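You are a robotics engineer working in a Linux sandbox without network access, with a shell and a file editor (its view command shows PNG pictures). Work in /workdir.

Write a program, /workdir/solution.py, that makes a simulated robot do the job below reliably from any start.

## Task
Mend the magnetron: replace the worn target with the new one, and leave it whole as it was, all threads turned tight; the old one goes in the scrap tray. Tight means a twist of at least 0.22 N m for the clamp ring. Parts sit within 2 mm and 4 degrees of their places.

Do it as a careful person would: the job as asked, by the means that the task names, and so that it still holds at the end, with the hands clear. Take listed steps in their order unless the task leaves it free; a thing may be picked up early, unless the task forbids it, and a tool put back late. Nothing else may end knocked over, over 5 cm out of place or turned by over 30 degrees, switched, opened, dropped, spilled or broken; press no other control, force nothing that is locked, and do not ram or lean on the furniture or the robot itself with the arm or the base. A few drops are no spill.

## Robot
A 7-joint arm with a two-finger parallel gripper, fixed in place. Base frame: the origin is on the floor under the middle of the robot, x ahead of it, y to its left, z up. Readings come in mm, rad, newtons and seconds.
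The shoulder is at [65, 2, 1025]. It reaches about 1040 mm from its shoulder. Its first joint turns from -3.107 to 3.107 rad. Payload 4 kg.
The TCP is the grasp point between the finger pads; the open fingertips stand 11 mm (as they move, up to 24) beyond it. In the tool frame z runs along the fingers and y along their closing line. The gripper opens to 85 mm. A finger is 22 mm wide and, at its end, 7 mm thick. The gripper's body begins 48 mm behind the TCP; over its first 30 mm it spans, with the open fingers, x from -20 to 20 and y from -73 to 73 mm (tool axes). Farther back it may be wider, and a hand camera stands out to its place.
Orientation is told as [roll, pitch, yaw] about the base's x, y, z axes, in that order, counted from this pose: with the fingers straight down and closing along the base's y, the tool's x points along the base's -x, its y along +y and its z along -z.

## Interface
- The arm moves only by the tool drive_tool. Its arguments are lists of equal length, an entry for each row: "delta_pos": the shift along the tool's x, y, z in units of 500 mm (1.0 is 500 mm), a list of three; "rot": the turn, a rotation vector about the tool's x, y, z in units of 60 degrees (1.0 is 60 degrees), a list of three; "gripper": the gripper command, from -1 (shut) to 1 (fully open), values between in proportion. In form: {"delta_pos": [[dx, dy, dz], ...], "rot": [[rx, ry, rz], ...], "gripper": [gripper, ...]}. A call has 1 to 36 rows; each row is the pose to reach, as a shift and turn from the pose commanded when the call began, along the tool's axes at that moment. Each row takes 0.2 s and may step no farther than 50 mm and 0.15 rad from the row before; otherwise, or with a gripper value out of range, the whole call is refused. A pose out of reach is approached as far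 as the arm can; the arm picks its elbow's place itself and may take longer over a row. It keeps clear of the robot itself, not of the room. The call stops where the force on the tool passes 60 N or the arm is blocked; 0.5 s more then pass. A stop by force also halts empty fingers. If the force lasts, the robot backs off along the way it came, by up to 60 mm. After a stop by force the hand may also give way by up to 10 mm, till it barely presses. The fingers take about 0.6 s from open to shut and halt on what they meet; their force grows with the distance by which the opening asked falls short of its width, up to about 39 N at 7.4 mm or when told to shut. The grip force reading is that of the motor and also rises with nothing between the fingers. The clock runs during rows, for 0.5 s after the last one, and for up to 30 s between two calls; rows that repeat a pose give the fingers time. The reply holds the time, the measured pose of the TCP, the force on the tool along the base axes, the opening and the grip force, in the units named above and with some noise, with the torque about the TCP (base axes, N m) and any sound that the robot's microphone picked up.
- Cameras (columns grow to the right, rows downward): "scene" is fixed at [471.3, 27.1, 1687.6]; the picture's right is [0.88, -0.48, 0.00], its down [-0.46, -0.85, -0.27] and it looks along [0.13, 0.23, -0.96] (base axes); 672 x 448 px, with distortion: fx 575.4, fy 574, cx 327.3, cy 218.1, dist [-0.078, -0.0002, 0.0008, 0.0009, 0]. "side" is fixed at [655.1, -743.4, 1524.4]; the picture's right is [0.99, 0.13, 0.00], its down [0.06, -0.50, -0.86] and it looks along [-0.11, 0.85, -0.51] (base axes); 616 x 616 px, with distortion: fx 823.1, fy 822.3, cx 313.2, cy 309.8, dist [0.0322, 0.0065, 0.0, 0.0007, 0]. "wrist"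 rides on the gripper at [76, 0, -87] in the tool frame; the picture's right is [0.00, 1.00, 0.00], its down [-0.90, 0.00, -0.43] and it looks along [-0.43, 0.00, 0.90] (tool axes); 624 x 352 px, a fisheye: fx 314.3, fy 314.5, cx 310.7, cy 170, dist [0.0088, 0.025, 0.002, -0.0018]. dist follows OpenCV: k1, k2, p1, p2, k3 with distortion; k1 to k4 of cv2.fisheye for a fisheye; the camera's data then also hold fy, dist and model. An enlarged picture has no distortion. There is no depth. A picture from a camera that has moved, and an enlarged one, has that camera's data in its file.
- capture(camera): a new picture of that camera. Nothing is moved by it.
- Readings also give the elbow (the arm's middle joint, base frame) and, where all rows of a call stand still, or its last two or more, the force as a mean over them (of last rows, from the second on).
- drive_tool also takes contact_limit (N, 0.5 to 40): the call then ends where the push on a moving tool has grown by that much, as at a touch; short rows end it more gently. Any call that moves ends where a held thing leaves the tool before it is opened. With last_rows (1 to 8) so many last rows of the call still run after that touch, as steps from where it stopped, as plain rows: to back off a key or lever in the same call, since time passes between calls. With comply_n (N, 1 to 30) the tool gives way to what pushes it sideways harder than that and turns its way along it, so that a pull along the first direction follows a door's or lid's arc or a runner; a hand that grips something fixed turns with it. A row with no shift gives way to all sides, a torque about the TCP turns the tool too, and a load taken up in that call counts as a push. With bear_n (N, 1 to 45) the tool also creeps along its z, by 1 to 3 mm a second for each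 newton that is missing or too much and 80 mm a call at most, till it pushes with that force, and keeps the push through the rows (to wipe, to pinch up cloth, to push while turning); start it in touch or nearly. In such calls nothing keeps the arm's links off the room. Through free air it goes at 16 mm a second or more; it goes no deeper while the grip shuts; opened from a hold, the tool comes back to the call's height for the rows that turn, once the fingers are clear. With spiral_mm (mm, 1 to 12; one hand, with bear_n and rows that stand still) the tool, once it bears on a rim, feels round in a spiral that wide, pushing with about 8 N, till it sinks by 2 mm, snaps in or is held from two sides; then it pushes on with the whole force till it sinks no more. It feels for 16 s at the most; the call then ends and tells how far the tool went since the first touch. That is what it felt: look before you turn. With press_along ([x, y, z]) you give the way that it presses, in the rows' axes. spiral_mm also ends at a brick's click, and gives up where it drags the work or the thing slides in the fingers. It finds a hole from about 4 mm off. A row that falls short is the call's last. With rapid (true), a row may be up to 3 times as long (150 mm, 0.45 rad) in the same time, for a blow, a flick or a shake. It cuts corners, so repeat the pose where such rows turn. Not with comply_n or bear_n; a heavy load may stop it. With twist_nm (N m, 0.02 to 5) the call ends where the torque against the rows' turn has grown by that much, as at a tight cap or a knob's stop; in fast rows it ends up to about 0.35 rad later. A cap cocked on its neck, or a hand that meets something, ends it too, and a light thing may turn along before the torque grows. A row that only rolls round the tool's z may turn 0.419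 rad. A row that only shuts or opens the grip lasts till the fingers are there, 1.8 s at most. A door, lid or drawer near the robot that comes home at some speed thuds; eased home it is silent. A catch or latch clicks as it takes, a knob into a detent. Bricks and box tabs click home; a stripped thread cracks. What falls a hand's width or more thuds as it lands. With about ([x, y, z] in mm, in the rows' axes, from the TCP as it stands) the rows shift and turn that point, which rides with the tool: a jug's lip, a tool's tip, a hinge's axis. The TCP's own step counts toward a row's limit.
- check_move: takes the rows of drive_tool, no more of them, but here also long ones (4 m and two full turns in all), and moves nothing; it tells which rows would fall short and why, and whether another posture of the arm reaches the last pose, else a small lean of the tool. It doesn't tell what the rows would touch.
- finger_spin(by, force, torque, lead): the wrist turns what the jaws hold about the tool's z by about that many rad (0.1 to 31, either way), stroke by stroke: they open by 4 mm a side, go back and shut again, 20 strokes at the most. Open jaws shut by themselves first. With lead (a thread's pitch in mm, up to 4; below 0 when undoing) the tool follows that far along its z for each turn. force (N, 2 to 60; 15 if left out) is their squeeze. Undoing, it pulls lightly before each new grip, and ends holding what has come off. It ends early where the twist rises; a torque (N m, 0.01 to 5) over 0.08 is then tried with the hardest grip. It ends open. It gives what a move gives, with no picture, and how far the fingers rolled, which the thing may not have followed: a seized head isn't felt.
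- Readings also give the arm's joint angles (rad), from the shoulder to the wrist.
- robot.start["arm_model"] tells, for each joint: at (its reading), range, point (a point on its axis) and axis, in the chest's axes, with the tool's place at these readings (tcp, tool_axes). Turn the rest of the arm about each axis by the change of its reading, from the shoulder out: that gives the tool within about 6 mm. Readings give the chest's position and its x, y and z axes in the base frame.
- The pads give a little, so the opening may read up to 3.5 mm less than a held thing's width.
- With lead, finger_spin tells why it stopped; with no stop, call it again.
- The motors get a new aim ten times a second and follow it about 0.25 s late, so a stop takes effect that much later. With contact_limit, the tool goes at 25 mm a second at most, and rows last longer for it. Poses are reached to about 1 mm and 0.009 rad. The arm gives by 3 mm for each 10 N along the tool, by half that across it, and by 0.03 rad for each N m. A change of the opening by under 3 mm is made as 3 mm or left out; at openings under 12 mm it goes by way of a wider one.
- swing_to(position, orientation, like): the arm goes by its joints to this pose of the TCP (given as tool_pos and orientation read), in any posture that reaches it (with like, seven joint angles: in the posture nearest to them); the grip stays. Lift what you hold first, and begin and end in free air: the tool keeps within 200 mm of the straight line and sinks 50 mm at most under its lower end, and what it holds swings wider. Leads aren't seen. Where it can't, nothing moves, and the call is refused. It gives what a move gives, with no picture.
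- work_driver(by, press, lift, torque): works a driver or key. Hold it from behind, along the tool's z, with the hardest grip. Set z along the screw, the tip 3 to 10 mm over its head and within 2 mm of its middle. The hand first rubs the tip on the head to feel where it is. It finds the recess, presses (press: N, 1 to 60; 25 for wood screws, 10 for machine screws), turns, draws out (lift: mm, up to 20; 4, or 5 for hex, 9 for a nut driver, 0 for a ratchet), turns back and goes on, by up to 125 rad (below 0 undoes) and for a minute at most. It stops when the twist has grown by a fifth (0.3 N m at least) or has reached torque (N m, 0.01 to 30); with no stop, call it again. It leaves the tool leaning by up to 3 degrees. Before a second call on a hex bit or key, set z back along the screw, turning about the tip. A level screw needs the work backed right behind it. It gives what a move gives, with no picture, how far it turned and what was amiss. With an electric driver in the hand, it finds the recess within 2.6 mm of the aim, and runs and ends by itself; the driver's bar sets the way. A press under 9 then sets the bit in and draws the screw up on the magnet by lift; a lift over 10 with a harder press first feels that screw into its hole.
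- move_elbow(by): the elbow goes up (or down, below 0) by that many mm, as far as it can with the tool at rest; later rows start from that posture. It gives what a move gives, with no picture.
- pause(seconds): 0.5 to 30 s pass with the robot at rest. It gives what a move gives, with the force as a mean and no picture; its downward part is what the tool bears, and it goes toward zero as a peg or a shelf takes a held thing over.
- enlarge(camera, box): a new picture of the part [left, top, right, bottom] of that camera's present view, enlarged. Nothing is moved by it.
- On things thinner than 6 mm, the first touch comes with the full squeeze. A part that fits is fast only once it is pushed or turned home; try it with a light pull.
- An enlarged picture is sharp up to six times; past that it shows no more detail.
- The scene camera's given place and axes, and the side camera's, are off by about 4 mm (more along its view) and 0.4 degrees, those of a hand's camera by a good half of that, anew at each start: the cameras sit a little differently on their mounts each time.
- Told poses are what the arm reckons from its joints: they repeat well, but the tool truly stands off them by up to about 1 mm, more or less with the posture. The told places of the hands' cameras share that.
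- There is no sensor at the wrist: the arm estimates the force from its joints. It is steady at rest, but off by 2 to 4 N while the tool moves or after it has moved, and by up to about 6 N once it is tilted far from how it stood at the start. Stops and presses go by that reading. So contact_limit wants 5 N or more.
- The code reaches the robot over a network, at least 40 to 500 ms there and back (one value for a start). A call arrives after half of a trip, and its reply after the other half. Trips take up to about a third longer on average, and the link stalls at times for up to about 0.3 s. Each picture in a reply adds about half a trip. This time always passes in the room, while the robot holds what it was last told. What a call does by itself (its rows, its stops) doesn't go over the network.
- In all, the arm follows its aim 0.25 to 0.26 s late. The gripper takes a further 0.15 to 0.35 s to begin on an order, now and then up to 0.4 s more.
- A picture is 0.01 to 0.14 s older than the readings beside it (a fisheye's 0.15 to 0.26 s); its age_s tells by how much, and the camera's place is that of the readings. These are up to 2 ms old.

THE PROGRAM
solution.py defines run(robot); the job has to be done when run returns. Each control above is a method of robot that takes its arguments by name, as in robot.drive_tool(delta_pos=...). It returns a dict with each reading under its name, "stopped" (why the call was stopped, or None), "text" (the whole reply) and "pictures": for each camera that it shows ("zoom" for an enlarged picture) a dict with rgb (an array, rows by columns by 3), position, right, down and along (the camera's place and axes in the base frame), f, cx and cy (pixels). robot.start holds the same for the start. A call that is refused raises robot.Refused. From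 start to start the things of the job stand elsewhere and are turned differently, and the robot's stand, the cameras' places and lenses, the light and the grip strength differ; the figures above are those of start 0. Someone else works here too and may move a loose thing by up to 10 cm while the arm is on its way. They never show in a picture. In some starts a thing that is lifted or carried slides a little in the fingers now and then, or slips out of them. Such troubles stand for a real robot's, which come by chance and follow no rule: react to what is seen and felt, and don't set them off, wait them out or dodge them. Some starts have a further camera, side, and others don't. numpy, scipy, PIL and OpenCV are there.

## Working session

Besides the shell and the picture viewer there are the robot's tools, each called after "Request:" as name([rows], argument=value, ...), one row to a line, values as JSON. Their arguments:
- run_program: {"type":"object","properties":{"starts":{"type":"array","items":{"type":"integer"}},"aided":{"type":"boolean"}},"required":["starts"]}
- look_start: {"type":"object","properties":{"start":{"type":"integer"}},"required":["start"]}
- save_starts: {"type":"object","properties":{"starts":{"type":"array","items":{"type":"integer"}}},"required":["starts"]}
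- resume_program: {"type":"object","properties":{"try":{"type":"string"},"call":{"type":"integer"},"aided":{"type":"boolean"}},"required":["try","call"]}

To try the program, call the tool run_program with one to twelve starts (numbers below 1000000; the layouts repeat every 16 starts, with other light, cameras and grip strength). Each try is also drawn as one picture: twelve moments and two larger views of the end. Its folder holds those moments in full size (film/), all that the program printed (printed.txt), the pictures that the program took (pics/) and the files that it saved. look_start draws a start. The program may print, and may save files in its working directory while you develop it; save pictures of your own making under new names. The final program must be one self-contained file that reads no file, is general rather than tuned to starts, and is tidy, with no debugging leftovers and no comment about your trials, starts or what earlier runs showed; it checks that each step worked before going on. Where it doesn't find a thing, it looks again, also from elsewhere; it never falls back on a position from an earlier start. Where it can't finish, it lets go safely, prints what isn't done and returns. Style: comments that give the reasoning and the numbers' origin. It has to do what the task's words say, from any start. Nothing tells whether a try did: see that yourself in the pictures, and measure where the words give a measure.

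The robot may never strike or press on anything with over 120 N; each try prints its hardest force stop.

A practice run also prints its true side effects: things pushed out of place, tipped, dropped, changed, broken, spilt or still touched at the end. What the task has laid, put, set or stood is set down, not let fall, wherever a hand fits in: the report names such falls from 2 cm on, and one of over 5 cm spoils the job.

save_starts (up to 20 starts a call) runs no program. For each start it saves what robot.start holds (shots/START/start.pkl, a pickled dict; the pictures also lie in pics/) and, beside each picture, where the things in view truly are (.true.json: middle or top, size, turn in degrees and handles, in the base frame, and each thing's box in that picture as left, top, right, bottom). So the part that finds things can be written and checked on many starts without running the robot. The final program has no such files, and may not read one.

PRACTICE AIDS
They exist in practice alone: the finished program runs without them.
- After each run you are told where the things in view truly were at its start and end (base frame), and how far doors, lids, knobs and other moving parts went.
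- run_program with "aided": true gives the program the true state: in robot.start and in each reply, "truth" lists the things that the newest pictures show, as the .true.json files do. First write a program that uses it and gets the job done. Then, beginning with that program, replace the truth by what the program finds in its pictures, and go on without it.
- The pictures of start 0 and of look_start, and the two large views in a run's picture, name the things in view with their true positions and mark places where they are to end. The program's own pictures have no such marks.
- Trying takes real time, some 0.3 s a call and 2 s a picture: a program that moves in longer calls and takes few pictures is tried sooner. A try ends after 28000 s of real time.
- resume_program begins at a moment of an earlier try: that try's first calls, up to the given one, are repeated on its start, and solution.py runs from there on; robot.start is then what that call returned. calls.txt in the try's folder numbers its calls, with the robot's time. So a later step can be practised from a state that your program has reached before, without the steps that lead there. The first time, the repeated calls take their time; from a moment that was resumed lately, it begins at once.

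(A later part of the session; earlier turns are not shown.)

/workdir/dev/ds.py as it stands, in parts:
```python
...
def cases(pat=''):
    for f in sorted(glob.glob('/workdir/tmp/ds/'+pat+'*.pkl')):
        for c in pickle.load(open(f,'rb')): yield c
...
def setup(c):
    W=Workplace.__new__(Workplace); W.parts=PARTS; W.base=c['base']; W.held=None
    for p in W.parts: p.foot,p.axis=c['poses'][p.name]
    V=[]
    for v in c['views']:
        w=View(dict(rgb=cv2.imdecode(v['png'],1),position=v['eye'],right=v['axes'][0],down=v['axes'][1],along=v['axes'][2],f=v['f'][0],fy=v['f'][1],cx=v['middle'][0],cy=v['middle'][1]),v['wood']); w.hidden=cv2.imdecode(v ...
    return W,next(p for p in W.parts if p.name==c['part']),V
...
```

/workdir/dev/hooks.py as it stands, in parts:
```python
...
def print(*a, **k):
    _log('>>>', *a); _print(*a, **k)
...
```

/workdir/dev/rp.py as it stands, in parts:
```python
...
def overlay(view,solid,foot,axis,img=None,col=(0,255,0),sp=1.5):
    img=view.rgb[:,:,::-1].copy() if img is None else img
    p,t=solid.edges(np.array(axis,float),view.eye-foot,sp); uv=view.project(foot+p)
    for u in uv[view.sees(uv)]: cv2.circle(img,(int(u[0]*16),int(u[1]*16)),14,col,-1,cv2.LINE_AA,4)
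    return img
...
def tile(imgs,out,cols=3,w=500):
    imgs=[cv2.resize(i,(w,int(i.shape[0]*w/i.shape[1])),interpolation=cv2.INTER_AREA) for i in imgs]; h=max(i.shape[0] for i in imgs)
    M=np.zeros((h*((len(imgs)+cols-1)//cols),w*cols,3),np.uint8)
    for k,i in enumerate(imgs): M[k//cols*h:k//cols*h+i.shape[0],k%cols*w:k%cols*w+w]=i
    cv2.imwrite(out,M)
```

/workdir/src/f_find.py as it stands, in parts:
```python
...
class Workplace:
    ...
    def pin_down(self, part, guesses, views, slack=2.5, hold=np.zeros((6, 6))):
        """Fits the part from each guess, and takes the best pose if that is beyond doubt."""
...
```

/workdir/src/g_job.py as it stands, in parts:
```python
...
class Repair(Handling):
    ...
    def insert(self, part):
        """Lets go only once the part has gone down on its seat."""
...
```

```bash
cd /workdir && cat src/f_find.py
```

```text
# ---------------------------------------------------------------------------------------------
# Getting about, and finding things
# ---------------------------------------------------------------------------------------------

LOOK_HEIGHT = 155       # of the TCP over the bench for a look: the open fingers are then 30 mm over the magnetron
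HIGH = 1045             # over this height the fingers pass over a leaflet that stands on the bench
SIDES = (-np.pi / 2, -3 * np.pi / 2)        # yaws from the arm's bearing that put the camera to its left and right
SURE = 0.45             # a fit on the right thing finds 0.6 to 0.9 of its edges, one on anything else a third
UPRIGHT, AT_HEIGHT = np.diag([0, 0, 0, 1e7, 1e7, 1e7]), np.diag([0, 0, 1e5, 0, 0, 0])      # ways to hold a fit


class Workplace:
    """The arm, the cameras, the map and the parts."""

    def __init__(self, robot):
        self.arm = Arm(robot)
        self.cameras = Cameras(robot, self.arm)
        self.parts = make_parts()
        self.bench = self.base = self.rest = self.first_scene = None
        self.held = self.in_hand = None     # a part, and its foot and axis in the tool's frame

    def known(self, but=None):
        return [(BODY, self.base, UP)] + [p.pose for p in self.parts if p.foot is not None and p not in (but, self.held)]

    def seat(self, part):
        return self.base + UP * part.seat

    def on_seat(self, part, play):
        off = part.foot - self.seat(part)
        return np.hypot(*off[:2]) < 2 and -2.5 < off[2] < play and angle(part.axis, UP) < 0.07

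    # -- Ways

    def load(self):
        """Points of the hand and of what it holds, in the tool's frame."""
        points = hand_points(self.arm.gap if self.held else self.arm.opening)
        if self.held:
            points = np.concatenate([points, self.in_hand[0] + self.held.solid.surface(self.in_hand[1], 16)])
        return points

    def route(self, pos, axes, clearance, over):
        """Up and across to so far over a pose; None if the arm can't go so, or not down from there. The hand keeps
        9 mm over all that is in the way, and a load 15 mm, since that may slide down in the fingers."""
        arm, points = self.arm, self.load()
        for laps in (0, 1, -1):
            way = sweep(arm.aim, (pos, axes), 12, laps)
            top = (15 if self.held else 9) + max(p[2] + clearance.lack(p + points @ r.T) for p, r in [arm.aim] + way)
            ends = [(np.array([*p[:2], max(p[2], top)]), r) for p, r in (arm.aim, (pos + UP * over, axes))]
            legs = [sweep(arm.aim, ends[0], 7 if self.held else 15), sweep(*ends, 20 if self.held else 35, laps)]
            if arm.can_follow(legs[0][-1:] + legs[1] + sweep(ends[1], (pos, axes), 40)):
                return legs
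        return None

    def travel(self, poses, clearance, over=0):
        """Goes over the first of these poses that the arm can get to, and gives that one."""
        for pos, axes, *more in itertools.islice(poses, 60):
            legs = self.route(pos, axes, clearance, over)
            if legs:
                if np.linalg.norm(legs[0][-1][0] - self.arm.aim[0]) > 2:
                    self.arm.move(legs[0])
                self.arm.move(sweep(self.arm.aim, legs[1][0], 35)[:-1] + legs[1])
                return (pos, axes, *more)
        raise Trouble("the arm finds no way there")

    def lower(self, pos):
        """Through what should be free air, but slowly and by feel."""
        if self.arm.feel(pos, force=10, step=5):
            raise Trouble("something is in the hand's way")

    def clearance(self, margin=8, lifted=None):
        return Clearance(self.bench, self.bench.heights(self.known(lifted), lifted and lifted.pose), margin)

    def hover(self, point, yaw, height=LOOK_HEIGHT):
        """Takes the open hand over a point, or as near to that as it reaches, at a yaw from the arm's bearing."""
        arm, clearance = self.arm, self.clearance()
        axes = turn(UP * (arm.bearing(point) + yaw)) @ DOWN
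        back = unit([*(arm.shoulder - point)[:2], 0])
        if arm.opening < 85:
            self.rise(clearance)
            arm.fingers(85)
        poses = [(np.array([*point[:2], self.base[2] + height]) + back * short, axes) for short in range(0, 200, 15)]
        pos, _ = self.travel((pose for pose in poses if arm.reaches(*pose)
                              and clearance.lack(pose[0] + self.load() @ axes.T) < 0), clearance)
        if np.linalg.norm(arm.aim[0] - pos) > 2:
            arm.line(pos, step=15)
        arm.raise_elbow()

    def rise(self, clearance):
        arm = self.arm
        lack = 12 + clearance.lack(arm.pos + self.load() @ arm.axes.T)
        if lack > 0:
            arm.line(arm.aim[0] + UP * min(lack, 120))

    def stand_back(self):
        """Out of the scene camera's view of the bench."""
        if self.arm.pos[2] < HIGH - 30 or angle(self.arm.axes[:, 2], -UP) > 0.3:
            self.hover(self.rest + 0.4 * (self.base - self.rest), SIDES[0], HIGH - self.base[2])
        self.arm.swing(self.rest, self.arm.bearing(self.rest) + SIDES[0])

    # -- The magnetron

    def beside(self, bearing):
        """High up and near the robot, 300 mm from its shoulder."""
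        return np.array([*(self.arm.shoulder[:2] + 300 * np.array([np.cos(bearing), np.sin(bearing)])), HIGH + 45])

    def red_discs(self, view):
        """Places that look like the cover. A leaflet shows it too, so those with wood all round come first."""
        grid = plan_grid(np.array([*self.arm.shoulder[:2], BENCH + WHOLE.height - 12]), 860)
        rgb, seen = view.colours(grid)
        score = blobs(looks_like("red", rgb, view.wood) & seen, 26)
        ring, spots = 115 * np.array(directions(np.pi / 2, 0.1)[-63:]), []
        for cell in peaks(score, 0.3, 60):
            foot = np.array([*grid[cell][:2], BENCH])
            rgb, seen = view.colours((foot + ring)[None])
            red, blue = tint(rgb[seen]).T
            if seen.sum() > 10:     # paper is all but grey, and wood is brown
                spots.append((score[cell] + 3 * min(np.median(red - blue), 0.45), foot))
        return [foot for _, foot in sorted(spots, key=lambda spot: -spot[0])]

    def check_magnetron(self, foot):
        """From high over it, since a picture of it may be on something tall."""
        arm, views = self.arm, []
        pos = np.array([*foot[:2], HIGH])
        while not arm.reaches(pos + UP * 40, DOWN):
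            pos[:2] += 10 * unit((arm.shoulder - pos)[:2])
        arm.swing(pos + UP * 40, arm.bearing(pos) + SIDES[0])
        arm.fingers(85)
        arm.line(pos, step=20)
        for roll in (0, np.pi):
            arm.roll(roll)
            arm.move([arm.aim])
            views.append((self.cameras.close(foot + UP * 70, 110), self.cameras.wide()))
        close, wide = zip(*views)
        feet = (plan_grid(foot, 44)[..., None, :] + UP * np.arange(-40, 41, 2)[:, None]).reshape(-1, 3)
        foot, _ = search(WHOLE, close, [(UP, feet)])[0]
        # Till the mount is known the views disagree by some mm, to opposite sides; so each is fitted by itself.
        feet, _, found = zip(*[fit(WHOLE, foot, UP, [view], 2.5, UPRIGHT) for view in close])
        return (np.mean(feet, 0), wide) if min(found) > SURE else None

    def find_magnetron(self):
        """In the scene picture, if need be with the arm out of the way, and else with the hand camera."""
        arm, cameras, tried = self.arm, self.cameras, []
        ahead = arm.bearing(arm.pos)
        for turn_by in (None, -0.7, 0.7, 0.0, -1.4, 1.4):
            views = []
            if turn_by is not None:
                place = self.beside(ahead + turn_by)
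                arm.swing(place, ahead + turn_by + SIDES[0])
                views.append(cameras.wide())
            for view in [cameras.scene()] + views:
                for foot in self.red_discs(view)[:1 if turn_by is None else 2]:
                    if all(np.linalg.norm(foot - other) > 25 for other in tried):
                        tried.append(foot)
                        found = self.check_magnetron(foot)
                        if found:
                            return found
        raise Stuck("I can't find the magnetron")

    def measure_wood(self, camera, views):
        ring = (self.bench.out > 95) & (self.bench.out < 150)
        shown = [view.colours(self.bench.grid) for view in views]
        self.cameras.wood[camera] = np.median(np.concatenate([tint(rgb[seen & ring]) for rgb, seen in shown]), 0)
        for view in views:
            view.wood = self.cameras.wood[camera]

    def calibrate(self):
        """The hand camera's mount from four sides of the magnetron, and then the bench's height by a touch."""
        arm, cameras, shots, wide = self.arm, self.cameras, [], []
        for yaw in (-5.5, -3.9, -2.35, -0.8):
            self.hover(self.base, yaw, LOOK_HEIGHT + 5)
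            shots.append((cameras.close(self.base + UP * 80, 60), arm.axes))
            wide.append(cameras.wide())
        base, shift, twist = fit_mount(WHOLE, self.base, shots)
        if fit(WHOLE, base, UP, [view for view, _ in shots], 0.3, UPRIGHT)[2] < SURE:
            raise Trouble("the magnetron doesn't look as it should")
        self.bench.update(wide, self.known())
        self.hover(base, SIDES[0], LOOK_HEIGHT + 5)
        arm.fingers(0)
        top = base + UP * (WHOLE.height + fingertip(0))
        if not arm.feel(top - UP * 12, force=6, step=2):
            raise Trouble("I don't feel the cover's knob where I see it")
        higher = arm.pos[2] - top[2]
        arm.line(top + UP * 25)
        cameras.shift, cameras.twist = shift - UP * higher, twist       # the tool's z points down
        return base + UP * higher

    def set_base(self, base):
        self.base = base
        if self.bench is None:
            self.bench = Bench(base, self.arm.shoulder[:2])
        self.bench.move_to(base)
        for part in self.parts[:4]:
            part.foot, part.axis = self.seat(part), UP

    def survey(self):
        arm, cameras = self.arm, self.cameras
        base, wide = self.find_magnetron()
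        self.set_base(base)
        self.measure_wood("wrist", wide)
        self.bench.update(wide, self.known())
        self.set_base(self.calibrate())
        self.bench.find_plate()
        # The arm rests on the side on which the scene camera isn't.
        bearing = arm.bearing(self.base)
        side = np.sign(np.sin(bearing - arm.bearing(cameras.scene_eye))) or 1
        self.rest = self.beside(bearing + 0.9 * side)
        self.stand_back()
        view = cameras.scene()
        cameras.scene_shift = self.base - fit(WHOLE, self.base, UP, [view], 2.5, UPRIGHT + AT_HEIGHT)[0]
        self.first_scene = cameras.scene()
        self.measure_wood("scene", [self.first_scene])
        self.bench.fill_in(self.first_scene, self.known())
        return True

    # -- Loose parts

    def judge(self, part, foot, axis, found, views):
        """How sure it is that the part lies so: its edges have to be there, its colours, and room for it."""
        points, known = foot + part.solid.surface(axis, 24), self.known(part)
        if points[:, 2].min() < self.base[2] - 3.5:
            return 0.0
        if any(solid.contains(points + 2.5 * UP - at, its_axis).mean() > 0.15 for solid, at, its_axis in known):
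            return 0.0
        up = (points - foot) @ axis
        out = np.linalg.norm(points - foot - up[:, None] * axis, axis=1)
        on_face = (up > part.solid.height - 0.5) & (out >= part.face[0]) & (out <= part.face[1])
        usual, own, face = [], [], []
        for view in views:
            rgb, seen = view.colours(points[None])
            for solid, at, its_axis in known + [(part.solid, foot, axis)]:
                seen &= solid.in_sight(points - at, its_axis, view.eye - at)
            usual.extend(looks_like(part.colours, rgb, view.wood)[seen])
            own.extend(looks_like(part.own, rgb, view.wood)[seen])
            if unit(view.eye - foot) @ axis > 0.5:      # at a flat angle, metal mirrors its surroundings
                face.extend(looks_like(part.face[2], rgb, view.wood)[seen & on_face])
        return found * (np.mean(usual or 0) > 0.7 and np.mean(own or 0) > 0.1 and np.mean(face or 1) > 0.55)

    def lay_flat(self, part, foot, axis, found, views, hold):
        """The close edges of a thin part leave its tilt unsure by a few degrees, so flat is taken if it fits too."""
        flat = UP * np.sign(axis[2])
        if found > SURE / 2 and angle(axis, flat) < 0.14:
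            at = foot + (axis - flat) * part.solid.height / 2
            result = fit(part.solid, at, flat, views, 0.9, UPRIGHT + hold, self.known(part))
            if result[2] > found - 0.1:
                return result
        return foot, axis, found

    def pin_down(self, part, guesses, views, slack=2.5, hold=np.zeros((6, 6))):
        """Fits the part from each guess, and takes the best pose if that is beyond doubt."""
        def rated(guess, slack):
            result = self.lay_flat(part, *fit(part.solid, *guess, views, slack, hold, self.known(part)), views, hold)
            return self.judge(part, *result, views), *result[:2]

        results = [rated(guess, slack) for guess in guesses]
        sure, foot, axis = max(results, key=lambda result: result[0])
        if sure > SURE - 0.15 and not hold.any():
            # Its edges lie side by side, so a fit can catch on the wrong one; and upside down it looks much the same.
            belt = np.mean(part.solid.belt)
            rivals = [(0, -axis), (2, axis), (-2, axis)] + [(0, unit(axis + k * way)) for way in across(axis) for k in (0.12, -0.12)]
            results += [rated((foot + axis * (belt + up) - other * belt, other), 1.5) for up, other in rivals]
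            sure, foot, axis = max(results, key=lambda result: result[0])
        if sure > SURE:
            part.foot, part.axis = foot, axis
        return sure > SURE

    def trials(self, part, spot, most):
        """Poses near a spot that lean by up to so much: on the bench or on something low, and on the magnetron."""
        layers = [(spot, 46, 0)]
        if np.linalg.norm((spot - self.base)[:2]) < 75:
            layers += [(self.base, 30, low) for low in range(25, part.seat + 50, 25)]
        for middle, half, low in layers:
            places = plan_grid(np.array([*middle[:2], self.base[2]]), half).reshape(-1, 1, 3)
            places = (places + UP * np.arange(low, low + 25, 2)[:, None]).reshape(-1, 3)
            yield [(axis, places - [*axis[:2] * part.solid.height / 2, part.solid.lowest(axis)])
                   for axis in directions(most, 0.25)]

    def examine(self, part, spot):
        """Looks at a spot from two sides for the part: where it should be, then upright, then in any pose."""
        close, wide, guesses = [], [], [(part.foot, part.axis)] if part.foot is not None else []
        for yaw in sorted(SIDES, key=lambda side: abs(side + np.pi - self.arm.joints[6])):
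            self.hover(spot, yaw)
            close.append(self.cameras.close(spot, 75))
            wide.append(self.cameras.wide())
        found = bool(guesses) and np.linalg.norm(part.middle - spot) < 10 and self.pin_down(part, guesses, close)
        for most in (0.5, np.pi):
            if not found:
                found = self.pin_down(part, [pose for trials in self.trials(part, spot, most)
                                             for pose in search(part.solid, close, trials, self.known(part))], close)
        self.bench.update(wide, self.known(None if found else part))
        if found and np.linalg.norm((part.middle - spot)[:2]) > 25:     # near the pictures' edge
            return self.examine(part, part.middle)
        return found

    def sightings(self, part, near):
        """Spots where the part may lie, the likeliest first: what has its colour, or has changed since the start."""
        bench, known = self.bench, self.known(part)
        self.stand_back()
        views = [self.cameras.scene()]
        for yaw in SIDES:
            self.hover(self.base, yaw, 270)
            views.append(self.cameras.wide())
        bench.update(views[1:], known)
        shown = [bench.shown(view, part.solid.height / 2, known[1:]) for view in views]
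        weight, in_tray = 0, bench.beyond_tray(bench.grid) < 10
        for view, (rgb, seen) in zip(views, shown):
            own = looks_like(part.own, rgb, view.wood) & ~(in_tray & looks_like("orange", rgb, view.wood))
            weight = weight + seen * np.maximum(own, 0.6 * looks_like("glare", rgb, view.wood))
        weight = weight / np.maximum(sum(seen for _, seen in shown), 1)
        (now, seen), (then, seen_then) = shown[0], bench.shown(self.first_scene, part.solid.height / 2, [])
        change = np.log(now + 8.0) - np.log(then + 8.0)
        change = np.abs(change - np.median(change[seen & seen_then], 0)).max(-1)
        weight = weight + 0.7 * ((change > 0.12) & seen & seen_then & (bench.out > 30))
        score = blobs(weight, part.solid.radius) - np.linalg.norm(bench.grid - near, axis=-1) / 1000
        # Pictures on a leaflet have no wood near them.
        score[(ndimage.distance_transform_edt(~bench.wood & (bench.beyond_tray(bench.grid) > 0)) * CELL > 45)
              & (bench.out > 90)] -= 0.5
        return [bench.grid[cell] + UP * part.solid.height / 2 for cell in peaks(score, -0.25, 70)]

    def locate(self, part):
        """Where it was last, and if it isn't there, all over the bench."""
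        near = self.base if part.foot is None else part.middle
        if part.foot is not None and self.examine(part, near):
            return True
        part.foot = None
        for spot in self.sightings(part, near)[:6] + [self.base + UP * 60]:
            with contextlib.suppress(Trouble):      # a spot that the arm can't get over
                if self.examine(part, spot):
                    return True
        raise Trouble(f"I can't find the {part.name}")
```

```bash
cd /workdir && cat src/g_job.py
```

```text
# ---------------------------------------------------------------------------------------------
# Taking and setting down
# ---------------------------------------------------------------------------------------------

SPINS = [turn(UP * a) for a in np.radians(np.arange(0, 360, 15))]
SPARE = 13      # the fingers open so much wider than a part


def pitched(pitch):
    """The tool's axes, leant about its closing line so that the camera goes up."""
    return turn([0, pitch, 0]) @ DOWN


def straight_grips(part):
    """Grips from above, in the part's frame (closing along y): cost, the TCP, the tool's axes, the width and the
    tilt at which the part can be set down. The fingers' lowest corner keeps its height however they lean."""
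    for pitch in np.radians([0, 8, -8, 16, -16, 24, -24, 32, -32]):
        axes = pitched(pitch)
        tips = UP * (part.tips + 11 * abs(np.sin(pitch)))
        yield 25 * abs(pitch), tips - axes[:, 2] * fingertip(part.width), axes, part.width, 0.0


def turning_grips(part):
    """Grips on the widest wall from any side, for a part that lies. The hand can only lean so far, so the part is
    set down at the least tilt that leaves the hand clear of the bench, and falls on its foot; or else on its side;
    or, from a tight place, just as it lies."""
    solid = part.solid
    wall = solid.belt
    line, width = UP * np.linspace(*wall, 21)[:, None], 2 * solid.radius
    tip, hand = fingertip(width), np.concatenate([hand_points(width), hand_points(width + SPARE)])
    tilts = [sign * t for t in [*np.arange(0, part.topples - 0.08, np.pi / 36), np.pi / 2, np.pi] for sign in (1, -1)]
    for pitch, at, aside, depth in itertools.product(np.radians(np.arange(-175, 181, 5)), line[4:20:6], (0, 8, -8), (2, 5, 12)):
        axes = pitched(pitch)
        pos = at - axes @ [aside, 0, tip - depth]
        on_pad = (line - pos) @ axes
        hold = np.ptp(wall) * np.mean((abs(on_pad[:, 0]) < 10.5) & (on_pad[:, 2] < tip - 0.5) & (on_pad[:, 2] > tip - 35))
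        if hold > min(0.6 * np.ptp(wall), 12):
            points = (pos + hand @ axes.T)[:, ::2]
            tilt = next((t for t in tilts if np.cos(pitch + t) > np.cos(1.1)
                         and (points @ [-np.sin(t), np.cos(t)]).min() > solid.lowest(np.array([np.sin(t), 0, np.cos(t)])) + 1.5), None)
            if tilt is not None:
                yield 25 * abs(tilt) + 15 * (1 - hold / np.ptp(wall)) + 20 * (abs(tilt) > part.topples), pos, axes, width, tilt


class Handling(Workplace):

    def ranked(self, poses, gaps, lifted=None):
        """Poses (cost, TCP, axes, ...) that leave the hand 2 mm of room, with the best first; 9 mm are better, and so
        are little lean and little roll."""
        tight, roomy = self.clearance(2, lifted), self.clearance(9, lifted)
        hands, kept = {}, []
        for cost, pos, axes, *more in poses:
            lean = angle(axes[:, 2], -UP)
            if lean < 1.1 and self.arm.reaches(pos, axes):
                key = gaps(*more)
                if key not in hands:
                    hands[key] = np.concatenate([hand_points(gap) for gap in key])
                points = pos + hands[key] @ axes.T
                if tight.lack(points) < -0.8:
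                    last = self.arm.last_joint(pos, np.arctan2(-axes[0, 1], axes[1, 1]))
                    cost += 14 * lean + min(max(roomy.lack(points), 0), 12) + 0.5 * abs(last - self.arm.joints[6])
                    kept.append((cost + 20 * max(abs(last) - 2.3, 0), pos, axes, *more))
        return [entry[1:] for entry in sorted(kept, key=lambda entry: entry[0])]

    def grip_poses(self, part, grips):
        frame = turn(swing_between(UP, part.axis)) if part.axis[2] > -0.99 else np.column_stack([*across(part.axis), part.axis])
        # On a tilted part, two of the spins lay the closing line level.
        level = frame.T @ unit(np.cross(UP, part.axis) + 1e-6)
        frame = frame @ turn(UP * np.arctan2(-level[0], level[1]))
        poses = [(cost, part.foot + spin @ pos, spin @ axes, width, tilt) for cost, pos, axes, width, tilt in grips
                 for spin in (frame @ s for s in SPINS) if spin[2] @ axes[:, 2] < -0.45]
        return self.ranked(poses, lambda width, tilt: (width, width + SPARE), part)

    def reach_round(self, part):
        """Puts the open fingers round a part; gives the width there, and the tilt to set it down at, or None if the
        grip is one to fit it with."""
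        arm, seated = self.arm, self.on_seat(part, part.play)
        if seated:      # the magnetron's axis is known better than one look tells it
            part.foot, part.axis = np.array([*self.base[:2], max(part.foot[2], self.seat(part)[2])]), UP
        clearance, over = self.clearance(), part.solid.height - part.tips + 12
        poses = self.grip_poses(part, straight_grips(part))
        straight = any(self.route(*pose[:2], clearance, over) for pose in poses[:60])
        if not straight:
            poses = self.grip_poses(part, turning_grips(part))
        pos, axes, width, tilt = self.travel(poses, clearance, over)
        arm.fingers(width + SPARE)
        # The way in runs along the pads, and begins with the fingers 12 mm over the part.
        way = unit(UP - axes[:, 1] * axes[2, 1])
        top = (part.foot + part.solid.surface(part.axis))[:, 2].max()
        start = pos + way * (top + 12 - (pos + hand_points(width + SPARE) @ axes.T)[:, 2].min()) / way[2]
        arm.line([*start[:2], max(start[2], arm.aim[0][2])])
        self.lower(start)
        arm.settle(start, axes)
        # A last look, in case it has been moved meanwhile. One view tells depth and tilt less well than two did.
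        seen = part.foot
        if not self.pin_down(part, [(part.foot, part.axis)], [self.cameras.close(part.middle, 50)], 1.5,
                             np.diag([0, 0, 300, 1e5, 1e5, 1e5])) or np.linalg.norm(part.foot - seen) > 3:
            raise Trouble(f"the {part.name} isn't where it was")
        if seated:
            part.foot = seen
        pos = pos + part.foot - seen
        self.lower(pos + way)
        arm.settle(pos, axes)
        return width, None if straight else tilt

    def take_hold(self, part, width):
        arm = self.arm
        foot, axis = arm.axes.T @ (part.foot - arm.pos), arm.axes.T @ part.axis
        part.put = False
        arm.grip(width)
        self.held, self.in_hand = part, (foot * [1, 0, 1], unit(axis * [1, 0, 1]))      # the pads centre it

    def pull_out(self):
        """Slowly, for the push fits. They take up to 40 N, under which the arm gives by up to 28 mm."""
        if all(self.arm.strain(up) > 3 for up in (14, 9, 9, 9)):
            self.arm.strain(-41)
            self.held = None
            raise Trouble("it doesn't come off")

    def held_pose(self):
        return self.arm.pos + self.arm.axes @ self.in_hand[0], self.arm.axes @ self.in_hand[1]

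    def look_in_hand(self):
        """The part may have slid or swung between the pads; says whether it has, by much."""
        arm, part = self.arm, self.held
        foot, axis = self.held_pose()
        view = self.cameras.close(foot + axis * part.solid.height / 2 - 5 * UP, 52)
        best = fit(part.solid, foot, axis, [view], 1.5)
        if best[2] < 0.65 or np.linalg.norm(best[0] - foot) > 2:
            middle, (x, y, z) = foot + axis * part.solid.height / 2, arm.axes.T
            places = np.array([middle + a * x + b * z for a in range(-10, 11) for b in range(-6, 22)])
            axes = [turn(y * swing) @ axis for swing in np.arange(-0.6, 0.61, 0.1)]
            guesses = search(part.solid, [view], [(a, places - a * part.solid.height / 2) for a in axes], count=3)
            best = max([best] + [fit(part.solid, *guess, [view], 1.5) for guess in guesses], key=lambda result: result[2])
        if best[2] > SURE:
            self.in_hand = arm.axes.T @ (best[0] - arm.pos), arm.axes.T @ best[1]
        return best[2] > SURE and (np.linalg.norm(best[0] - foot) > 4 or angle(best[1], axis) > 0.12)

    def let_go(self):
        """Opens the fingers and takes them straight out, along the pads."""
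        arm, part = self.arm, self.held
        part.foot, part.axis = self.held_pose()
        self.held = None
        arm.fingers(arm.gap + SPARE)
        way = unit(UP - arm.axes[:, 1] * arm.axes[2, 1])
        arm.line(arm.aim[0] + way * (part.solid.height + 15))

    def carry(self, spot, tilts):
        """Takes the held part over a spot, and gives the place of the TCP at which it would touch down there. tilts
        are pairs of a cost and a tilt about the closing line."""
        arm, solid = self.arm, self.held.solid
        foot, axis = self.in_hand
        poses, pitch = [], np.arctan2(-axis[0], -axis[2])
        for (cost, tilt), spin in itertools.product(tilts, SPINS):
            axes = spin @ pitched(pitch + tilt)
            axes = turn(swing_between(axes @ axis, spin @ [np.sin(tilt), 0, np.cos(tilt)])) @ axes
            up = axes @ axis
            pos = spot - [*up[:2] * solid.height / 2, solid.lowest(up)] - axes @ foot
            # The fingers come down to within a mm of the post, which the map is too coarse to tell.
            poses.append((cost, pos + UP * 3, axes))
        return self.travel(self.ranked(poses, lambda: (arm.gap, arm.gap + SPARE)), self.clearance(), 8)[0] - UP * 3

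    def set_down(self, find_spot, tilts):
        """find_spot gives the point to set the held part on. It is asked again after a look from just over that
        point, since the tray may have been moved, or something put in the way."""
        arm, spot = self.arm, find_spot(None)
        for _ in range(5):
            pos = self.carry(spot, tilts)
            if self.look_in_hand():
                continue
            self.bench.update([self.wide_with_load()], self.known())
            spot, before = find_spot(spot), spot
            if np.linalg.norm(spot - before) < 8 and arm.pos[2] > pos[2] + 35:
                arm.line(pos + UP * 25, step=12)
                self.bench.update([self.wide_with_load()], self.known())
                spot = find_spot(spot)
            if np.linalg.norm(spot - before) < 8:
                if not arm.feel(pos - UP * 10):
                    raise Trouble("I feel nothing under it")
                return self.let_go()
        raise Trouble("it doesn't come to rest")

    def wide_with_load(self):
        view, (foot, axis) = self.cameras.wide(), self.held_pose()
        for wall in self.held.solid.wall_points(axis):
            view.outline(foot + 1.1 * wall, view.hidden)
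        return view

    def free_spot(self, chosen=None):
        """Bare wood near the magnetron. The open fingers need 50 mm from a part's middle, their links 25 mm more."""
        bench, out = self.bench, np.linalg.norm((self.bench.grid - self.arm.shoulder)[..., :2], axis=-1)
        heights = bench.heights(self.known())
        room = ndimage.distance_transform_edt(abs(heights - self.base[2]) < 4) * CELL
        for part in self.parts:
            if part.foot is not None and part is not self.held:
                room = np.minimum(room, np.linalg.norm((bench.grid - part.middle)[..., :2], axis=-1) - 45)
        if chosen is not None and room[bench.cells(chosen)] > 45:
            return chosen
        cost = np.where((out > 300) & (out < 660) & (room > 36), bench.out + 4 * np.maximum(62 - room, 0), np.inf)
        if np.isinf(cost.min()):
            raise Trouble("I see no room on the bench")
        return bench.grid[np.unravel_index(cost.argmin(), cost.shape)]

    def tray_spot(self, chosen=None):
        if self.bench.tray is None:
            raise Trouble("the scrap tray isn't where it was")
        return self.bench.tray[0]


# ---------------------------------------------------------------------------------------------
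# The job
# ---------------------------------------------------------------------------------------------

PITCH = 1 / (2 * np.pi)     # of the ring's thread, in mm for each rad; it is on by three turns
STROKE = 4.2                # of the hand's roll, about the middle of the last joint's 6.1 rad
TIGHT = 0.22                # N m
GOES = 12                   # at each step
ANY_TILT = [(20 * abs(tilt), tilt) for tilt in np.radians(np.arange(-165, 181, 15))]


class Repair(Handling):

    def persist(self, name, go):
        """Has one go after another, till one says that the step is done."""
        for _ in range(GOES):
            try:
                if go():
                    return
            except (Trouble, self.arm.robot.Refused) as trouble:
                print(f"{name}: {trouble}")
                self.recover()
        raise Stuck(f"I can't {name}")

    def recover(self):
        """Empties the hand and takes it clear. What it holds is set down on free bench, or else right where it is."""
        arm, part = self.arm, self.held
        ways = [lambda: self.set_down(self.free_spot, ANY_TILT),
                lambda: arm.feel(np.array([*arm.aim[0][:2], self.base[2]])) and self.let_go()]
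        for way in ways:
            if arm.held_width and self.held:
                with contextlib.suppress(Trouble, arm.robot.Refused):
                    way()
        if self.held:
            # It has slipped. It is likeliest to be right under the hand, once it has come to rest.
            self.held, part.axis = None, UP
            part.foot = np.array([*self.held_pose()[0][:2], self.base[2]])
            if np.linalg.norm(part.foot - self.base) < 12:
                part.foot = self.seat(part)
            arm.fingers(part.width + SPARE)
            arm.take(arm.robot.pause(seconds=3))
        elif arm.opening == 0:
            arm.fingers(arm.gap + SPARE)
        with contextlib.suppress(Trouble):
            arm.line(arm.aim[0] + UP * np.clip(BENCH + LOOK_HEIGHT - arm.pos[2], 0, 40))

    def pick(self, part):
        """Says whether the part is now held so that it can be fitted. Else it has been stood up, to be taken anew."""
        width, tilt = self.reach_round(part)
        self.take_hold(part, width)
        self.pull_out()
        self.look_in_hand()
        if tilt is not None and part is not self.parts[3]:
            self.set_down(self.free_spot, [(0, tilt), (30, 0.9 * tilt), (40, 1.1 * tilt)])
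            return False
        return True

    # -- Taking apart

    def park(self, part):
        self.locate(part)
        if part.put and np.linalg.norm((part.foot - self.base)[:2]) > 80:
            return True
        if part is self.parts[2] and self.on_seat(part, part.play):
            self.unscrew(part)
        elif not self.pick(part):
            return False
        self.set_down(self.free_spot, [(0, 0.0)])
        part.put = True
        return False

    def scrap(self, part):
        self.locate(part)
        if self.bench.tray is None:
            self.find_tray()
        if part.put and self.bench.beyond_tray(part.middle) < -12 and part.middle[2] < self.base[2] + TRAY_RIM:
            return True
        self.pick(part)
        # Any way up will do, and the hand may lean to reach the tray.
        flat = 0 if self.held_pose()[1][2] > 0 else np.pi
        self.set_down(self.tray_spot, [(20 * abs(t), flat + t) for t in np.radians([0, 10, -10, 20, -20, 30, -30, 50, -50, 70, -70])])
        part.put = True
        return False

    def find_tray(self):
        self.stand_back()
        self.bench.find_tray([self.cameras.scene()], self.known())
        for yaw in (*SIDES, -np.pi, -0.7):
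            if self.bench.tray is None:
                self.hover(self.base, yaw, 270)
                self.bench.update([self.cameras.wide()], self.known())
        self.tray_spot()

    def straddle(self, part, joint, gap, tips):
        """Puts the fingers, so far open and so far down the part, on the magnetron's axis."""
        arm = self.arm
        self.hover(self.base, joint - np.pi)
        arm.fingers(gap)
        pos = np.array([*self.base[:2], part.foot[2] + tips + fingertip(min(gap, part.width))])
        axes = arm.aim[1]
        self.lower(pos + UP * 2)
        arm.settle(pos, axes)

    def unscrew(self, ring):
        """Turns the ring under a steady pull of about 10 N, which takes it off as the thread runs out."""
        arm = self.arm
        self.straddle(ring, -STROKE / 2, ring.width + SPARE, ring.tips)
        for _ in range(8):      # three turns take five strokes
            self.take_hold(ring, ring.width)
            arm.strain(3.5)
            for _ in range(3):
                arm.roll(-STROKE / 3, advance=-STROKE / 3 * PITCH)
                if arm.aim[0][2] - arm.pos[2] < 1.3:
                    return self.pull_out()
            arm.strain(-3.5)
            ring.foot, self.held = self.held_pose()[0], None
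            arm.fingers(ring.width + SPARE)
            arm.roll(STROKE)
        raise Trouble("it doesn't come off its thread")

    # -- Putting together

    def insert(self, part):
        """Lets go only once the part has gone down on its seat."""
        arm, seat = self.arm, self.seat(part)
        arm.heard = ""
        for _ in range(4):
            self.carry(seat, [(0, 0.0)])
            if self.look_in_hand():
                continue
            foot, axis = self.in_hand
            axes = turn(swing_between(arm.aim[1] @ axis, UP)) @ arm.aim[1]
            home = seat - axes @ foot
            arm.settle(np.array([*home[:2], arm.aim[0][2]]), axes)
            arm.feel(arm.aim[0] - UP * (arm.pos[2] - home[2] + 5), step=3)
            if arm.pos[2] - home[2] > part.play - 0.5:
                arm.bear(8, 10, spiral_mm=3)
            if arm.pos[2] - home[2] < part.play - 0.5:
                return self.let_go()
            self.pull_out()
        raise Trouble("it doesn't go on its seat")

    def press(self, part):
        """The fingertips bear on the part's top face. A push fit takes up to 45 N, more than a grip would hold."""
        arm, face, gap = self.arm, part.solid.belt[1], 2 * part.solid.radius - 19
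        self.straddle(part, 0.0, gap, face + 6)
        if not arm.feel(arm.aim[0] - UP * 12):
            raise Trouble("I don't feel it")
        for force in (20, 33, 45):
            arm.bear(force, 10)
            if "snap" in arm.heard:
                break
        home = "snap" in arm.heard or arm.pos[2] < self.seat(part)[2] + face + fingertip(gap) + 0.6
        arm.line(arm.aim[0] + UP * 20)
        return home

    def tighten(self, ring):
        arm, turned, drag = self.arm, 0.0, []
        self.straddle(ring, STROKE / 2, ring.width + SPARE, ring.tips)
        for _ in range(8):
            arm.grip(ring.width)
            arm.strain(-2)      # about 4 N, so that the thread takes
            stroke = 0.0
            while stroke < STROKE - 0.1:
                before, by = arm.axes, min(STROKE / 3, STROKE - stroke)
                # A stop comes a quarter of a second late, so the last part of the three turns goes slowly.
                stopped = arm.roll(by, 0.13 if turned + stroke + by < 5.6 * np.pi else 0.05, by * PITCH, twist_nm=0.35)
                stroke += max(angle(before[:, 0], arm.axes[:, 0]), 0.05)
                if not stopped:
                    drag.append(arm.readings["torque"][2])
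                    continue
                # On its seat the twist grows by about 0.1 N m with each of these steps, and the fingers slip at 1 N m.
                # A reading is off by up to 0.25 N m, so the mean of three has to show twice what is asked.
                twists = []
                while len(twists) < 3 or len(twists) < 9 and np.mean(twists[-3:]) > 0.1:
                    arm.roll(0.035)
                    stroke += 0.035
                    twists.append(arm.readings["torque"][2] - np.median(drag or [0]))
                    if len(twists) > 2 and np.mean(twists[-3:]) > 2 * TIGHT:
                        turns = (turned + stroke) / (2 * np.pi)
                        print(f"the ring holds {np.mean(twists[-3:]):.2f} N m after {turns:.1f} turns")
                        arm.fingers(ring.width + SPARE)
                        arm.line(arm.aim[0] + UP * 35)
                        return True
            arm.strain(2)
            arm.fingers(ring.width + SPARE)
            arm.roll(-stroke)
            turned += stroke
        arm.line(arm.aim[0] + UP * 35)
        return False

    def refit(self, part, fasten):
        self.locate(part)
        if self.on_seat(part, 2) and (part.fast or fasten is None):
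            return True
        if fasten and self.on_seat(part, part.play) and not part.fast:
            part.fast = fasten(part)
            part.foot, part.axis = self.seat(part), UP
            return False
        if part is self.parts[2] and part.fast and self.on_seat(part, part.play):
            self.unscrew(part)
        elif not self.pick(part):
            return False
        part.fast = False
        self.insert(part)
        return False

    def steps(self):
        cover, shield, ring, worn, new = self.parts
        return [("find the magnetron", self.survey),
                ("find the new target", lambda: self.locate(new)),
                ("take the dust cover off", lambda: self.park(cover)),
                ("take the shield off", lambda: self.park(shield)),
                ("unscrew the clamp ring", lambda: self.park(ring)),
                ("put the worn target in the scrap tray", lambda: self.scrap(worn)),
                ("fit the new target", lambda: self.refit(new, None)),
                ("screw the clamp ring tight", lambda: self.refit(ring, self.tighten)),
                ("press the shield on", lambda: self.refit(shield, self.press)),
                ("press the dust cover on", lambda: self.refit(cover, self.press)),
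                ("see that the worn target is still in the tray", lambda: self.scrap(worn))]


def run(robot):
    repair = Repair(robot)
    steps = repair.steps()
    try:
        while steps:
            repair.persist(*steps[0])
            print("done:", steps.pop(0)[0])
    except Stuck as reason:
        print(f"{reason}. Not done: " + "; ".join(name for name, _ in steps))
    if repair.rest is not None:
        with contextlib.suppress(Trouble, robot.Refused):
            repair.stand_back()
```

```bash
cd /workdir && cat dev/hooks.py dev/rp.py dev/ds.py tmp/d6.py sum.sh show.sh dev/st.py; nproc; free -g | head -2
```

```text
# ===== dev hooks =====
import pickle as _pk, sys as _sys, time as _time, traceback as _tb
np.set_printoptions(precision=2, suppress=True, linewidth=250)
_LOG, _REC, _TRUTH = [], [], {}
def _log(*a):
    _LOG.append(' '.join(str(x) for x in a))
def _chain():
    f, names = _sys._getframe(2), []
    while f:
        n = f.f_code.co_name
        if n == 'run': break
        if n not in ('drive', 'follow', '<lambda>', '<genexpr>', '_run', 'persist', 'wrapped', 'call', 'move'): names.append(n)
        f = f.f_back
    return '>'.join(names[::-1][-3:])
def _note(r):
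    for t in r.get('truth', []) or []:
        if 'carton' not in t['name']: _TRUTH[t['name']] = t
class _Spy:
    def __init__(s, robot):
        s._r, s.start, s.Refused, s.n = robot, robot.start, robot.Refused, 0
        s.rec('start', {}, robot.start); _note(robot.start)
    def rec(s, name, kw, r):
        c = dict(r)
        c['pictures'] = {k: dict(v, rgb=cv2.imencode('.png', v['rgb'])[1]) for k, v in r.get('pictures', {}).items()}
        _REC.append((name, kw, c))
    def __getattr__(s, name):
        def call(**kw):
            try: r = getattr(s._r, name)(**kw)
            except s.Refused as e:
                _REC.append((name, kw, str(e))); _log('REFUSED', name, _chain(), e); raise
            s.n += 1; s.rec(name, kw, r); _note(r)
            if 'tool_pos' in r and name not in ('capture', 'enlarge'):
                opt = {k: v for k, v in kw.items() if k in ('contact_limit', 'bear_n', 'spiral_mm', 'twist_nm')}
                extra = [l[:150] for l in r['text'].split('\n') if not l.startswith(('clock', 'tool_pos', 'orientation', 'force', 'torque', 'finger_', 'elbow', 'chest', 'joint angles', 'joints allow', 'mean force'))]
                j = r['joint angles']
                _log(s.n, f"t{r['clock']:.0f}", _chain(), len(kw.get('rot', [])) or name, *opt.values(), r['tool_pos'], np.round(r['orientation'], 2).tolist(),
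                     'F', r['force'], 'Tz', r['torque'][2], 'g', r['finger_gap'], f"j3 {j[2]:.1f} j7 {j[6]:.1f} e{r['elbow'][2]:.0f}", *extra)
            else: _log(s.n, name, kw.get('camera'), _chain())
            return r
        return call
def _vs(part, foot, axis):
    t = _TRUTH.get(part.name)
    if not t or foot is None: return ''
    return f"err {foot + axis * part.solid.height / 2 - t['centre']} tilt {np.degrees(angle(axis, UP)):.1f} true {t['tilt']}"
def _wrap(cls, name, after):
    old = getattr(cls, name)
    def wrapped(self, *a, **k):
        t0 = _time.process_time(); out = old(self, *a, **k); after(self, out, _time.process_time() - t0, *a); return out
    setattr(cls, name, wrapped)
_wrap(Workplace, 'judge', lambda s, o, t, p, f, a, found, v: _log(f'     fit {p.name} found {found:.2f} sure {o:.2f}', f, a))
_wrap(Workplace, 'pin_down', lambda s, o, t, p, *a: _log('  ## PIN', p.name, o, f'{t:.1f}s', *((p.foot, _vs(p, p.foot, p.axis)) if o else ('truth', _TRUTH.get(p.name, {}).get('centre'), _TRUTH.get(p.name, {}).get('tilt')))))
_wrap(Workplace, 'survey', lambda s, o, t: _log('  ## SURVEY', s.base, s.cameras.shift, s.cameras.twist * 1000, s.cameras.scene_shift, s.cameras.wood, 'tray', s.bench.tray, _TRUTH.get('scrap tray'), _TRUTH.get('shield', {}).get('centre')))
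_wrap(Workplace, 'sightings', lambda s, o, t, p, n: _log('  ## SIGHT', p.name, np.array(o[:6])[:, :2].tolist() if o else o, _TRUTH.get(p.name, {}).get('centre')))
_wrap(Handling, 'look_in_hand', lambda s, o, t: _log('  ## HAND', s.held.name, f'{t:.1f}s', *s.in_hand, _vs(s.held, *s.held_pose())))
_run, _print = run, print
def print(*a, **k):
    _log('>>>', *a); _print(*a, **k)
def run(robot):
    try: _run(_Spy(robot))
    except Exception:
        print(_tb.format_exc()[-1400:])
    finally:
        if getattr(robot, 'replay', False) is not True:
            open('log.txt', 'w').write('\n'.join(_LOG) + '\n'); _pk.dump(_REC, open('rec.pkl', 'wb')); _print(' ' * 1600)


# ---- deliberate drops and misplacements, to exercise the recovery
CHAOS = 0
if CHAOS:
    _move, _look, _rng, _drops = Arm.move, Handling.look_in_hand, [], {}
    def move(self, poses):
        W = _sys._getframe(1).f_locals.get('self')
        if not _rng: _rng.append(np.random.default_rng(int(self.robot.start['pictures']['scene']['rgb'].sum()) + CHAOS))
        rng = _rng[0]
        if _sys._getframe(1).f_code.co_name == 'travel' and W.held and len(poses) > 4 and _drops.get(W.held.name, 0) < 2 and rng.random() < 0.3:
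            _drops[W.held.name] = _drops.get(W.held.name, 0) + 1
            k = int(rng.integers(1, min(len(poses), 19) - 2)); self.follow(poses[:k]); self.held_width, self.opening = None, self.gap + 14
            self.follow(poses[k:k + 4]); self.fingers(0); _log('>>> CHAOS drop', W.held.name, self.pos)
            raise Slipped('dropped')
        return _move(self, poses)
    Arm.move = move
    def look_in_hand(self):
        out = _look(self)
        if _sys._getframe(1).f_code.co_name == 'insert' and not out and _rng[0].random() < 0.4:
            a = _rng[0].uniform(0, 6.28); self.in_hand = self.in_hand[0] + 2.2 * np.array([np.cos(a), np.sin(a), 0]), self.in_hand[1]; _log('>>> CHAOS offset', self.held.name)
        return out
    Handling.look_in_hand = look_in_hand
"""replay: from rp import *; g=replay('runs/016_start0', upto=None, src=False, patch=fn)"""
import pickle, cv2, glob, sys, numpy as np
sys.path.insert(0,'/workdir')
from tools import montage
class Refused(Exception): pass
class End(BaseException): pass
class Robot:
    Refused=Refused; replay=True
    def __init__(s,run,upto=None):
        s.R=pickle.load(open(run+'/rec.pkl','rb')); s.i=0; s.upto=upto or 10**9; s.start=s.dec(s.R[0][2])
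    def dec(s,r):
        r=dict(r); r['pictures']={k:dict(v,rgb=cv2.imdecode(v['rgb'],1)) for k,v in r['pictures'].items()}; return r
    def __getattr__(s,name):
        def call(**kw):
            s.i+=1
            if s.i>=len(s.R) or s.i>s.upto: raise End('end')
            n,k,r=s.R[s.i]
            if n!=name: raise End(f'mismatch at {s.i}: {n} vs {name}')
            if isinstance(r,str): raise Refused(r)
            return s.dec(r)
        return call
def replay(run,upto=None,src=False,patch=None):
    g={}
    if src:
        for f in sorted(glob.glob('/workdir/src/[a-z]_*.py'))+['/workdir/dev/hooks.py']: exec(compile(open(f).read(),f,'exec'),g)
    else: exec(compile(open(run+'/solution.py').read(),run+'/solution.py','exec'),g)
    g['_print']=lambda *a,**k:None
    old=g['Repair'].__init__
    def init(s,r): g['W']=s; old(s,r)
    g['Repair'].__init__=init
    if patch: patch(g)
    try: g['run'](Robot(run,upto))
    except End as e:
        g['END']=e; print(e); tb=e.__traceback__; g['FR']={}
        while tb: g['FR'][tb.tb_frame.f_code.co_name]=tb.tb_frame.f_locals; tb=tb.tb_next
    return g
def overlay(view,solid,foot,axis,img=None,col=(0,255,0),sp=1.5):
    img=view.rgb[:,:,::-1].copy() if img is None else img
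    p,t=solid.edges(np.array(axis,float),view.eye-foot,sp); uv=view.project(foot+p)
    for u in uv[view.sees(uv)]: cv2.circle(img,(int(u[0]*16),int(u[1]*16)),14,col,-1,cv2.LINE_AA,4)
    return img
def pic(run,i):
    r=pickle.load(open(run+'/rec.pkl','rb'))[i][2]
    return cv2.imdecode(list(r['pictures'].values())[0]['rgb'],1)[:,:,::-1].copy()
def tile(imgs,out,cols=3,w=500):
    imgs=[cv2.resize(i,(w,int(i.shape[0]*w/i.shape[1])),interpolation=cv2.INTER_AREA) for i in imgs]; h=max(i.shape[0] for i in imgs)
    M=np.zeros((h*((len(imgs)+cols-1)//cols),w*cols,3),np.uint8)
    for k,i in enumerate(imgs): M[k//cols*h:k//cols*h+i.shape[0],k%cols*w:k%cols*w+w]=i
    cv2.imwrite(out,M)
import numpy as np, cv2, pickle, sys, glob, time
sys.path.insert(0,'/workdir/dev')
from rp import overlay, tile
for f in sorted(glob.glob('/workdir/src/[a-z]_*.py')): exec(compile(open(f).read(),f,'exec'))
np.set_printoptions(precision=2,suppress=True,linewidth=200)
def cases(pat=''):
    for f in sorted(glob.glob('/workdir/tmp/ds/'+pat+'*.pkl')):
        for c in pickle.load(open(f,'rb')): yield c
PARTS=make_parts()
def setup(c):
    W=Workplace.__new__(Workplace); W.parts=PARTS; W.base=c['base']; W.held=None
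    for p in W.parts: p.foot,p.axis=c['poses'][p.name]
    V=[]
    for v in c['views']:
        w=View(dict(rgb=cv2.imdecode(v['png'],1),position=v['eye'],right=v['axes'][0],down=v['axes'][1],along=v['axes'][2],f=v['f'][0],fy=v['f'][1],cx=v['middle'][0],cy=v['middle'][1]),v['wood']); w.hidden=cv2.imdecode(v['hid'],0); V.append(w)
    return W,next(p for p in W.parts if p.name==c['part']),V
def label(c,part,foot,axis):
    t=c['truth'].get(part.name)
    if not t: return None
    d=np.linalg.norm(foot+axis*part.solid.height/2-t['centre']); a=abs(np.degrees(angle(axis,UP))-t['tilt'])
    return 'ok' if d<3 and a<8 else 'near' if d<15 else 'far'
import sys; sys.path.insert(0,'dev')
from ds import *
import collections
S=collections.Counter(); t0=time.time()
for c in cases(sys.argv[1] if len(sys.argv)>1 else ''):
    W,part,V=setup(c)
    if len(V)<2: continue
    had=any(label(c,part,*x)=='ok' for x in c['cands'])
    ok=W.pin_down(part,c['cands'],V); L=label(c,part,part.foot,part.axis) if ok else 'none'
    S[had,L]+=1
    if (had and L!='ok') or L in('near','far'): print(c['run'],c['n'],part.name,had,L,part.foot,part.axis,c['truth'].get(part.name))
print(S,time.time()-t0)
#!/bin/bash
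# sum.sh run : condensed report
for d in /workdir/runs/$1*; do echo "== $(basename $d)"; grep -E ">>>|REFUSED|thud|crack|spiral" $d/log.txt | grep -v ">>> done" | sed -E 's/\[-?0\.0, -?0\.0, /[/; s/ F \[.* e[0-9]+ / /' | cut -c1-${W:-170} | uniq -c | head -${N:-12}; grep -c ">>> done" $d/log.txt; done
#!/bin/bash
# show.sh run from to  (regex or call numbers)
f=$(ls -d /workdir/runs/$1*)/log.txt
awk -v a="$2" -v b="$3" '{ if(!on && ((a ~ /^[0-9]+$/) ? ($1==a) : ($0 ~ a))) on=1; else if(on && ((b ~ /^[0-9]+$/) ? ($1==b) : ($0 ~ b))) {print; exit} if(on) print }' $f | grep -v "capture\|enlarge${4:+\|$4}" | sed -E 's/\[-?0\.0, -?0\.0, /[/; s/; the commanded.*//; s/the force on the tool changed by as much.*/TOUCH/; s/out of reach, approached as far as the arm can/OOR/; s/ j3 .* j7 / j/; s/ t[0-9]+ / /' | cut -c1-${W:-190}
"""st.py run... : looks per try"""
import sys,glob,re,collections
good=collections.defaultdict(list)
for run in sys.argv[1:]:
  for d in sorted(glob.glob('/workdir/runs/'+run+'*')):
    out=[];fits=[]
    for l in open(d+'/log.txt'):
        m=re.match(r'\s+fit (.*) found ([\d.]+) sure ([\d.]+)',l)
        if m: fits.append((float(m[2]),float(m[3])))
        m=re.match(r'\s+## PIN (.*?) (True|False)',l)
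        if m:
            k=m[1].replace('dust cover','C').replace('shield','S').replace('clamp ring','R').replace('worn target','W').replace('new target','N')
            if m[2]=='True':
                good[k].append(max(f[1] for f in fits)); e=re.search(r'err \[(.*?)\]',l)
                bad=e and max(abs(float(x)) for x in e[1].split())>2.2
                out.append(k+('!ERR' if bad else ''))
            else: f=max(fits or [(0,0)]); out.append(f'{k.lower()}{f[0]*100:.0f}'+('x' if f[1]==0 and f[0]>0.4 else ''))
            fits=[]
        if '## SIGHT' in l: out.append('SIGHT')
        if l.startswith('>>>'): out.append('|' if 'done' in l[:9] else '['+l.split(':')[-1].strip()[:16]+']')
    print(d.split('/')[-1],' '.join(out))
print({k:[sorted(v)[i] for i in (0,len(v)//10,len(v)//2)] for k,v in good.items()})
2
               total        used        free      shared  buff/cache   available
Mem:               3           0           3           0           0           3
```

```bash
cd /workdir && cat > tmp/d7.py <<'EOF'
import sys; sys.path.insert(0,'dev')
from ds import *
for c in cases('020_start5'):
    if c['n']!=274: continue
    W,part,V=setup(c)
    old=W.judge
    def judge(p,f,a,found,v):
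        o=old(p,f,a,found,v); print(round(found,2),round(o,2),f,a); return o
    W.judge=judge
    print(W.pin_down(part,c['cands'],V), c['truth'].get(part.name))
    tile([v.rgb[:,:,::-1].copy() for v in V]+[overlay(v,*part.pose) for v in V],'tmp/o.png',4,400)
EOF
ls tmp/ds; python3 tmp/d7.py
```

```text
018_start0.pkl
019_start1.pkl
020_start10.pkl
020_start2.pkl
020_start5.pkl
0.57 0.57 [553.41 414.76 740.61] [ 0.19 -0.19  0.96]
0.65 0.65 [557.11 411.43 758.48] [-0.18  0.17 -0.97]
0.58 0.58 [553.41 414.73 740.54] [ 0.19 -0.19  0.96]
0.59 0.59 [553.41 414.74 740.56] [ 0.19 -0.19  0.96]
0.57 0.57 [553.42 414.78 740.62] [ 0.19 -0.19  0.96]
0.56 0.56 [553.39 414.68 740.52] [ 0.19 -0.19  0.96]
0.59 0.59 [553.4  414.74 740.55] [ 0.19 -0.19  0.96]
0.57 0.57 [553.41 414.7  740.51] [ 0.19 -0.19  0.96]
True {'name': 'new target', 'centre': [554.0, 414.0, 748.0], 'size': [38.0, 38.0, 14.0], 'yaw': -135.0, 'tilt': 18, 'foot_top_z': [735.0, 761.0]}
```

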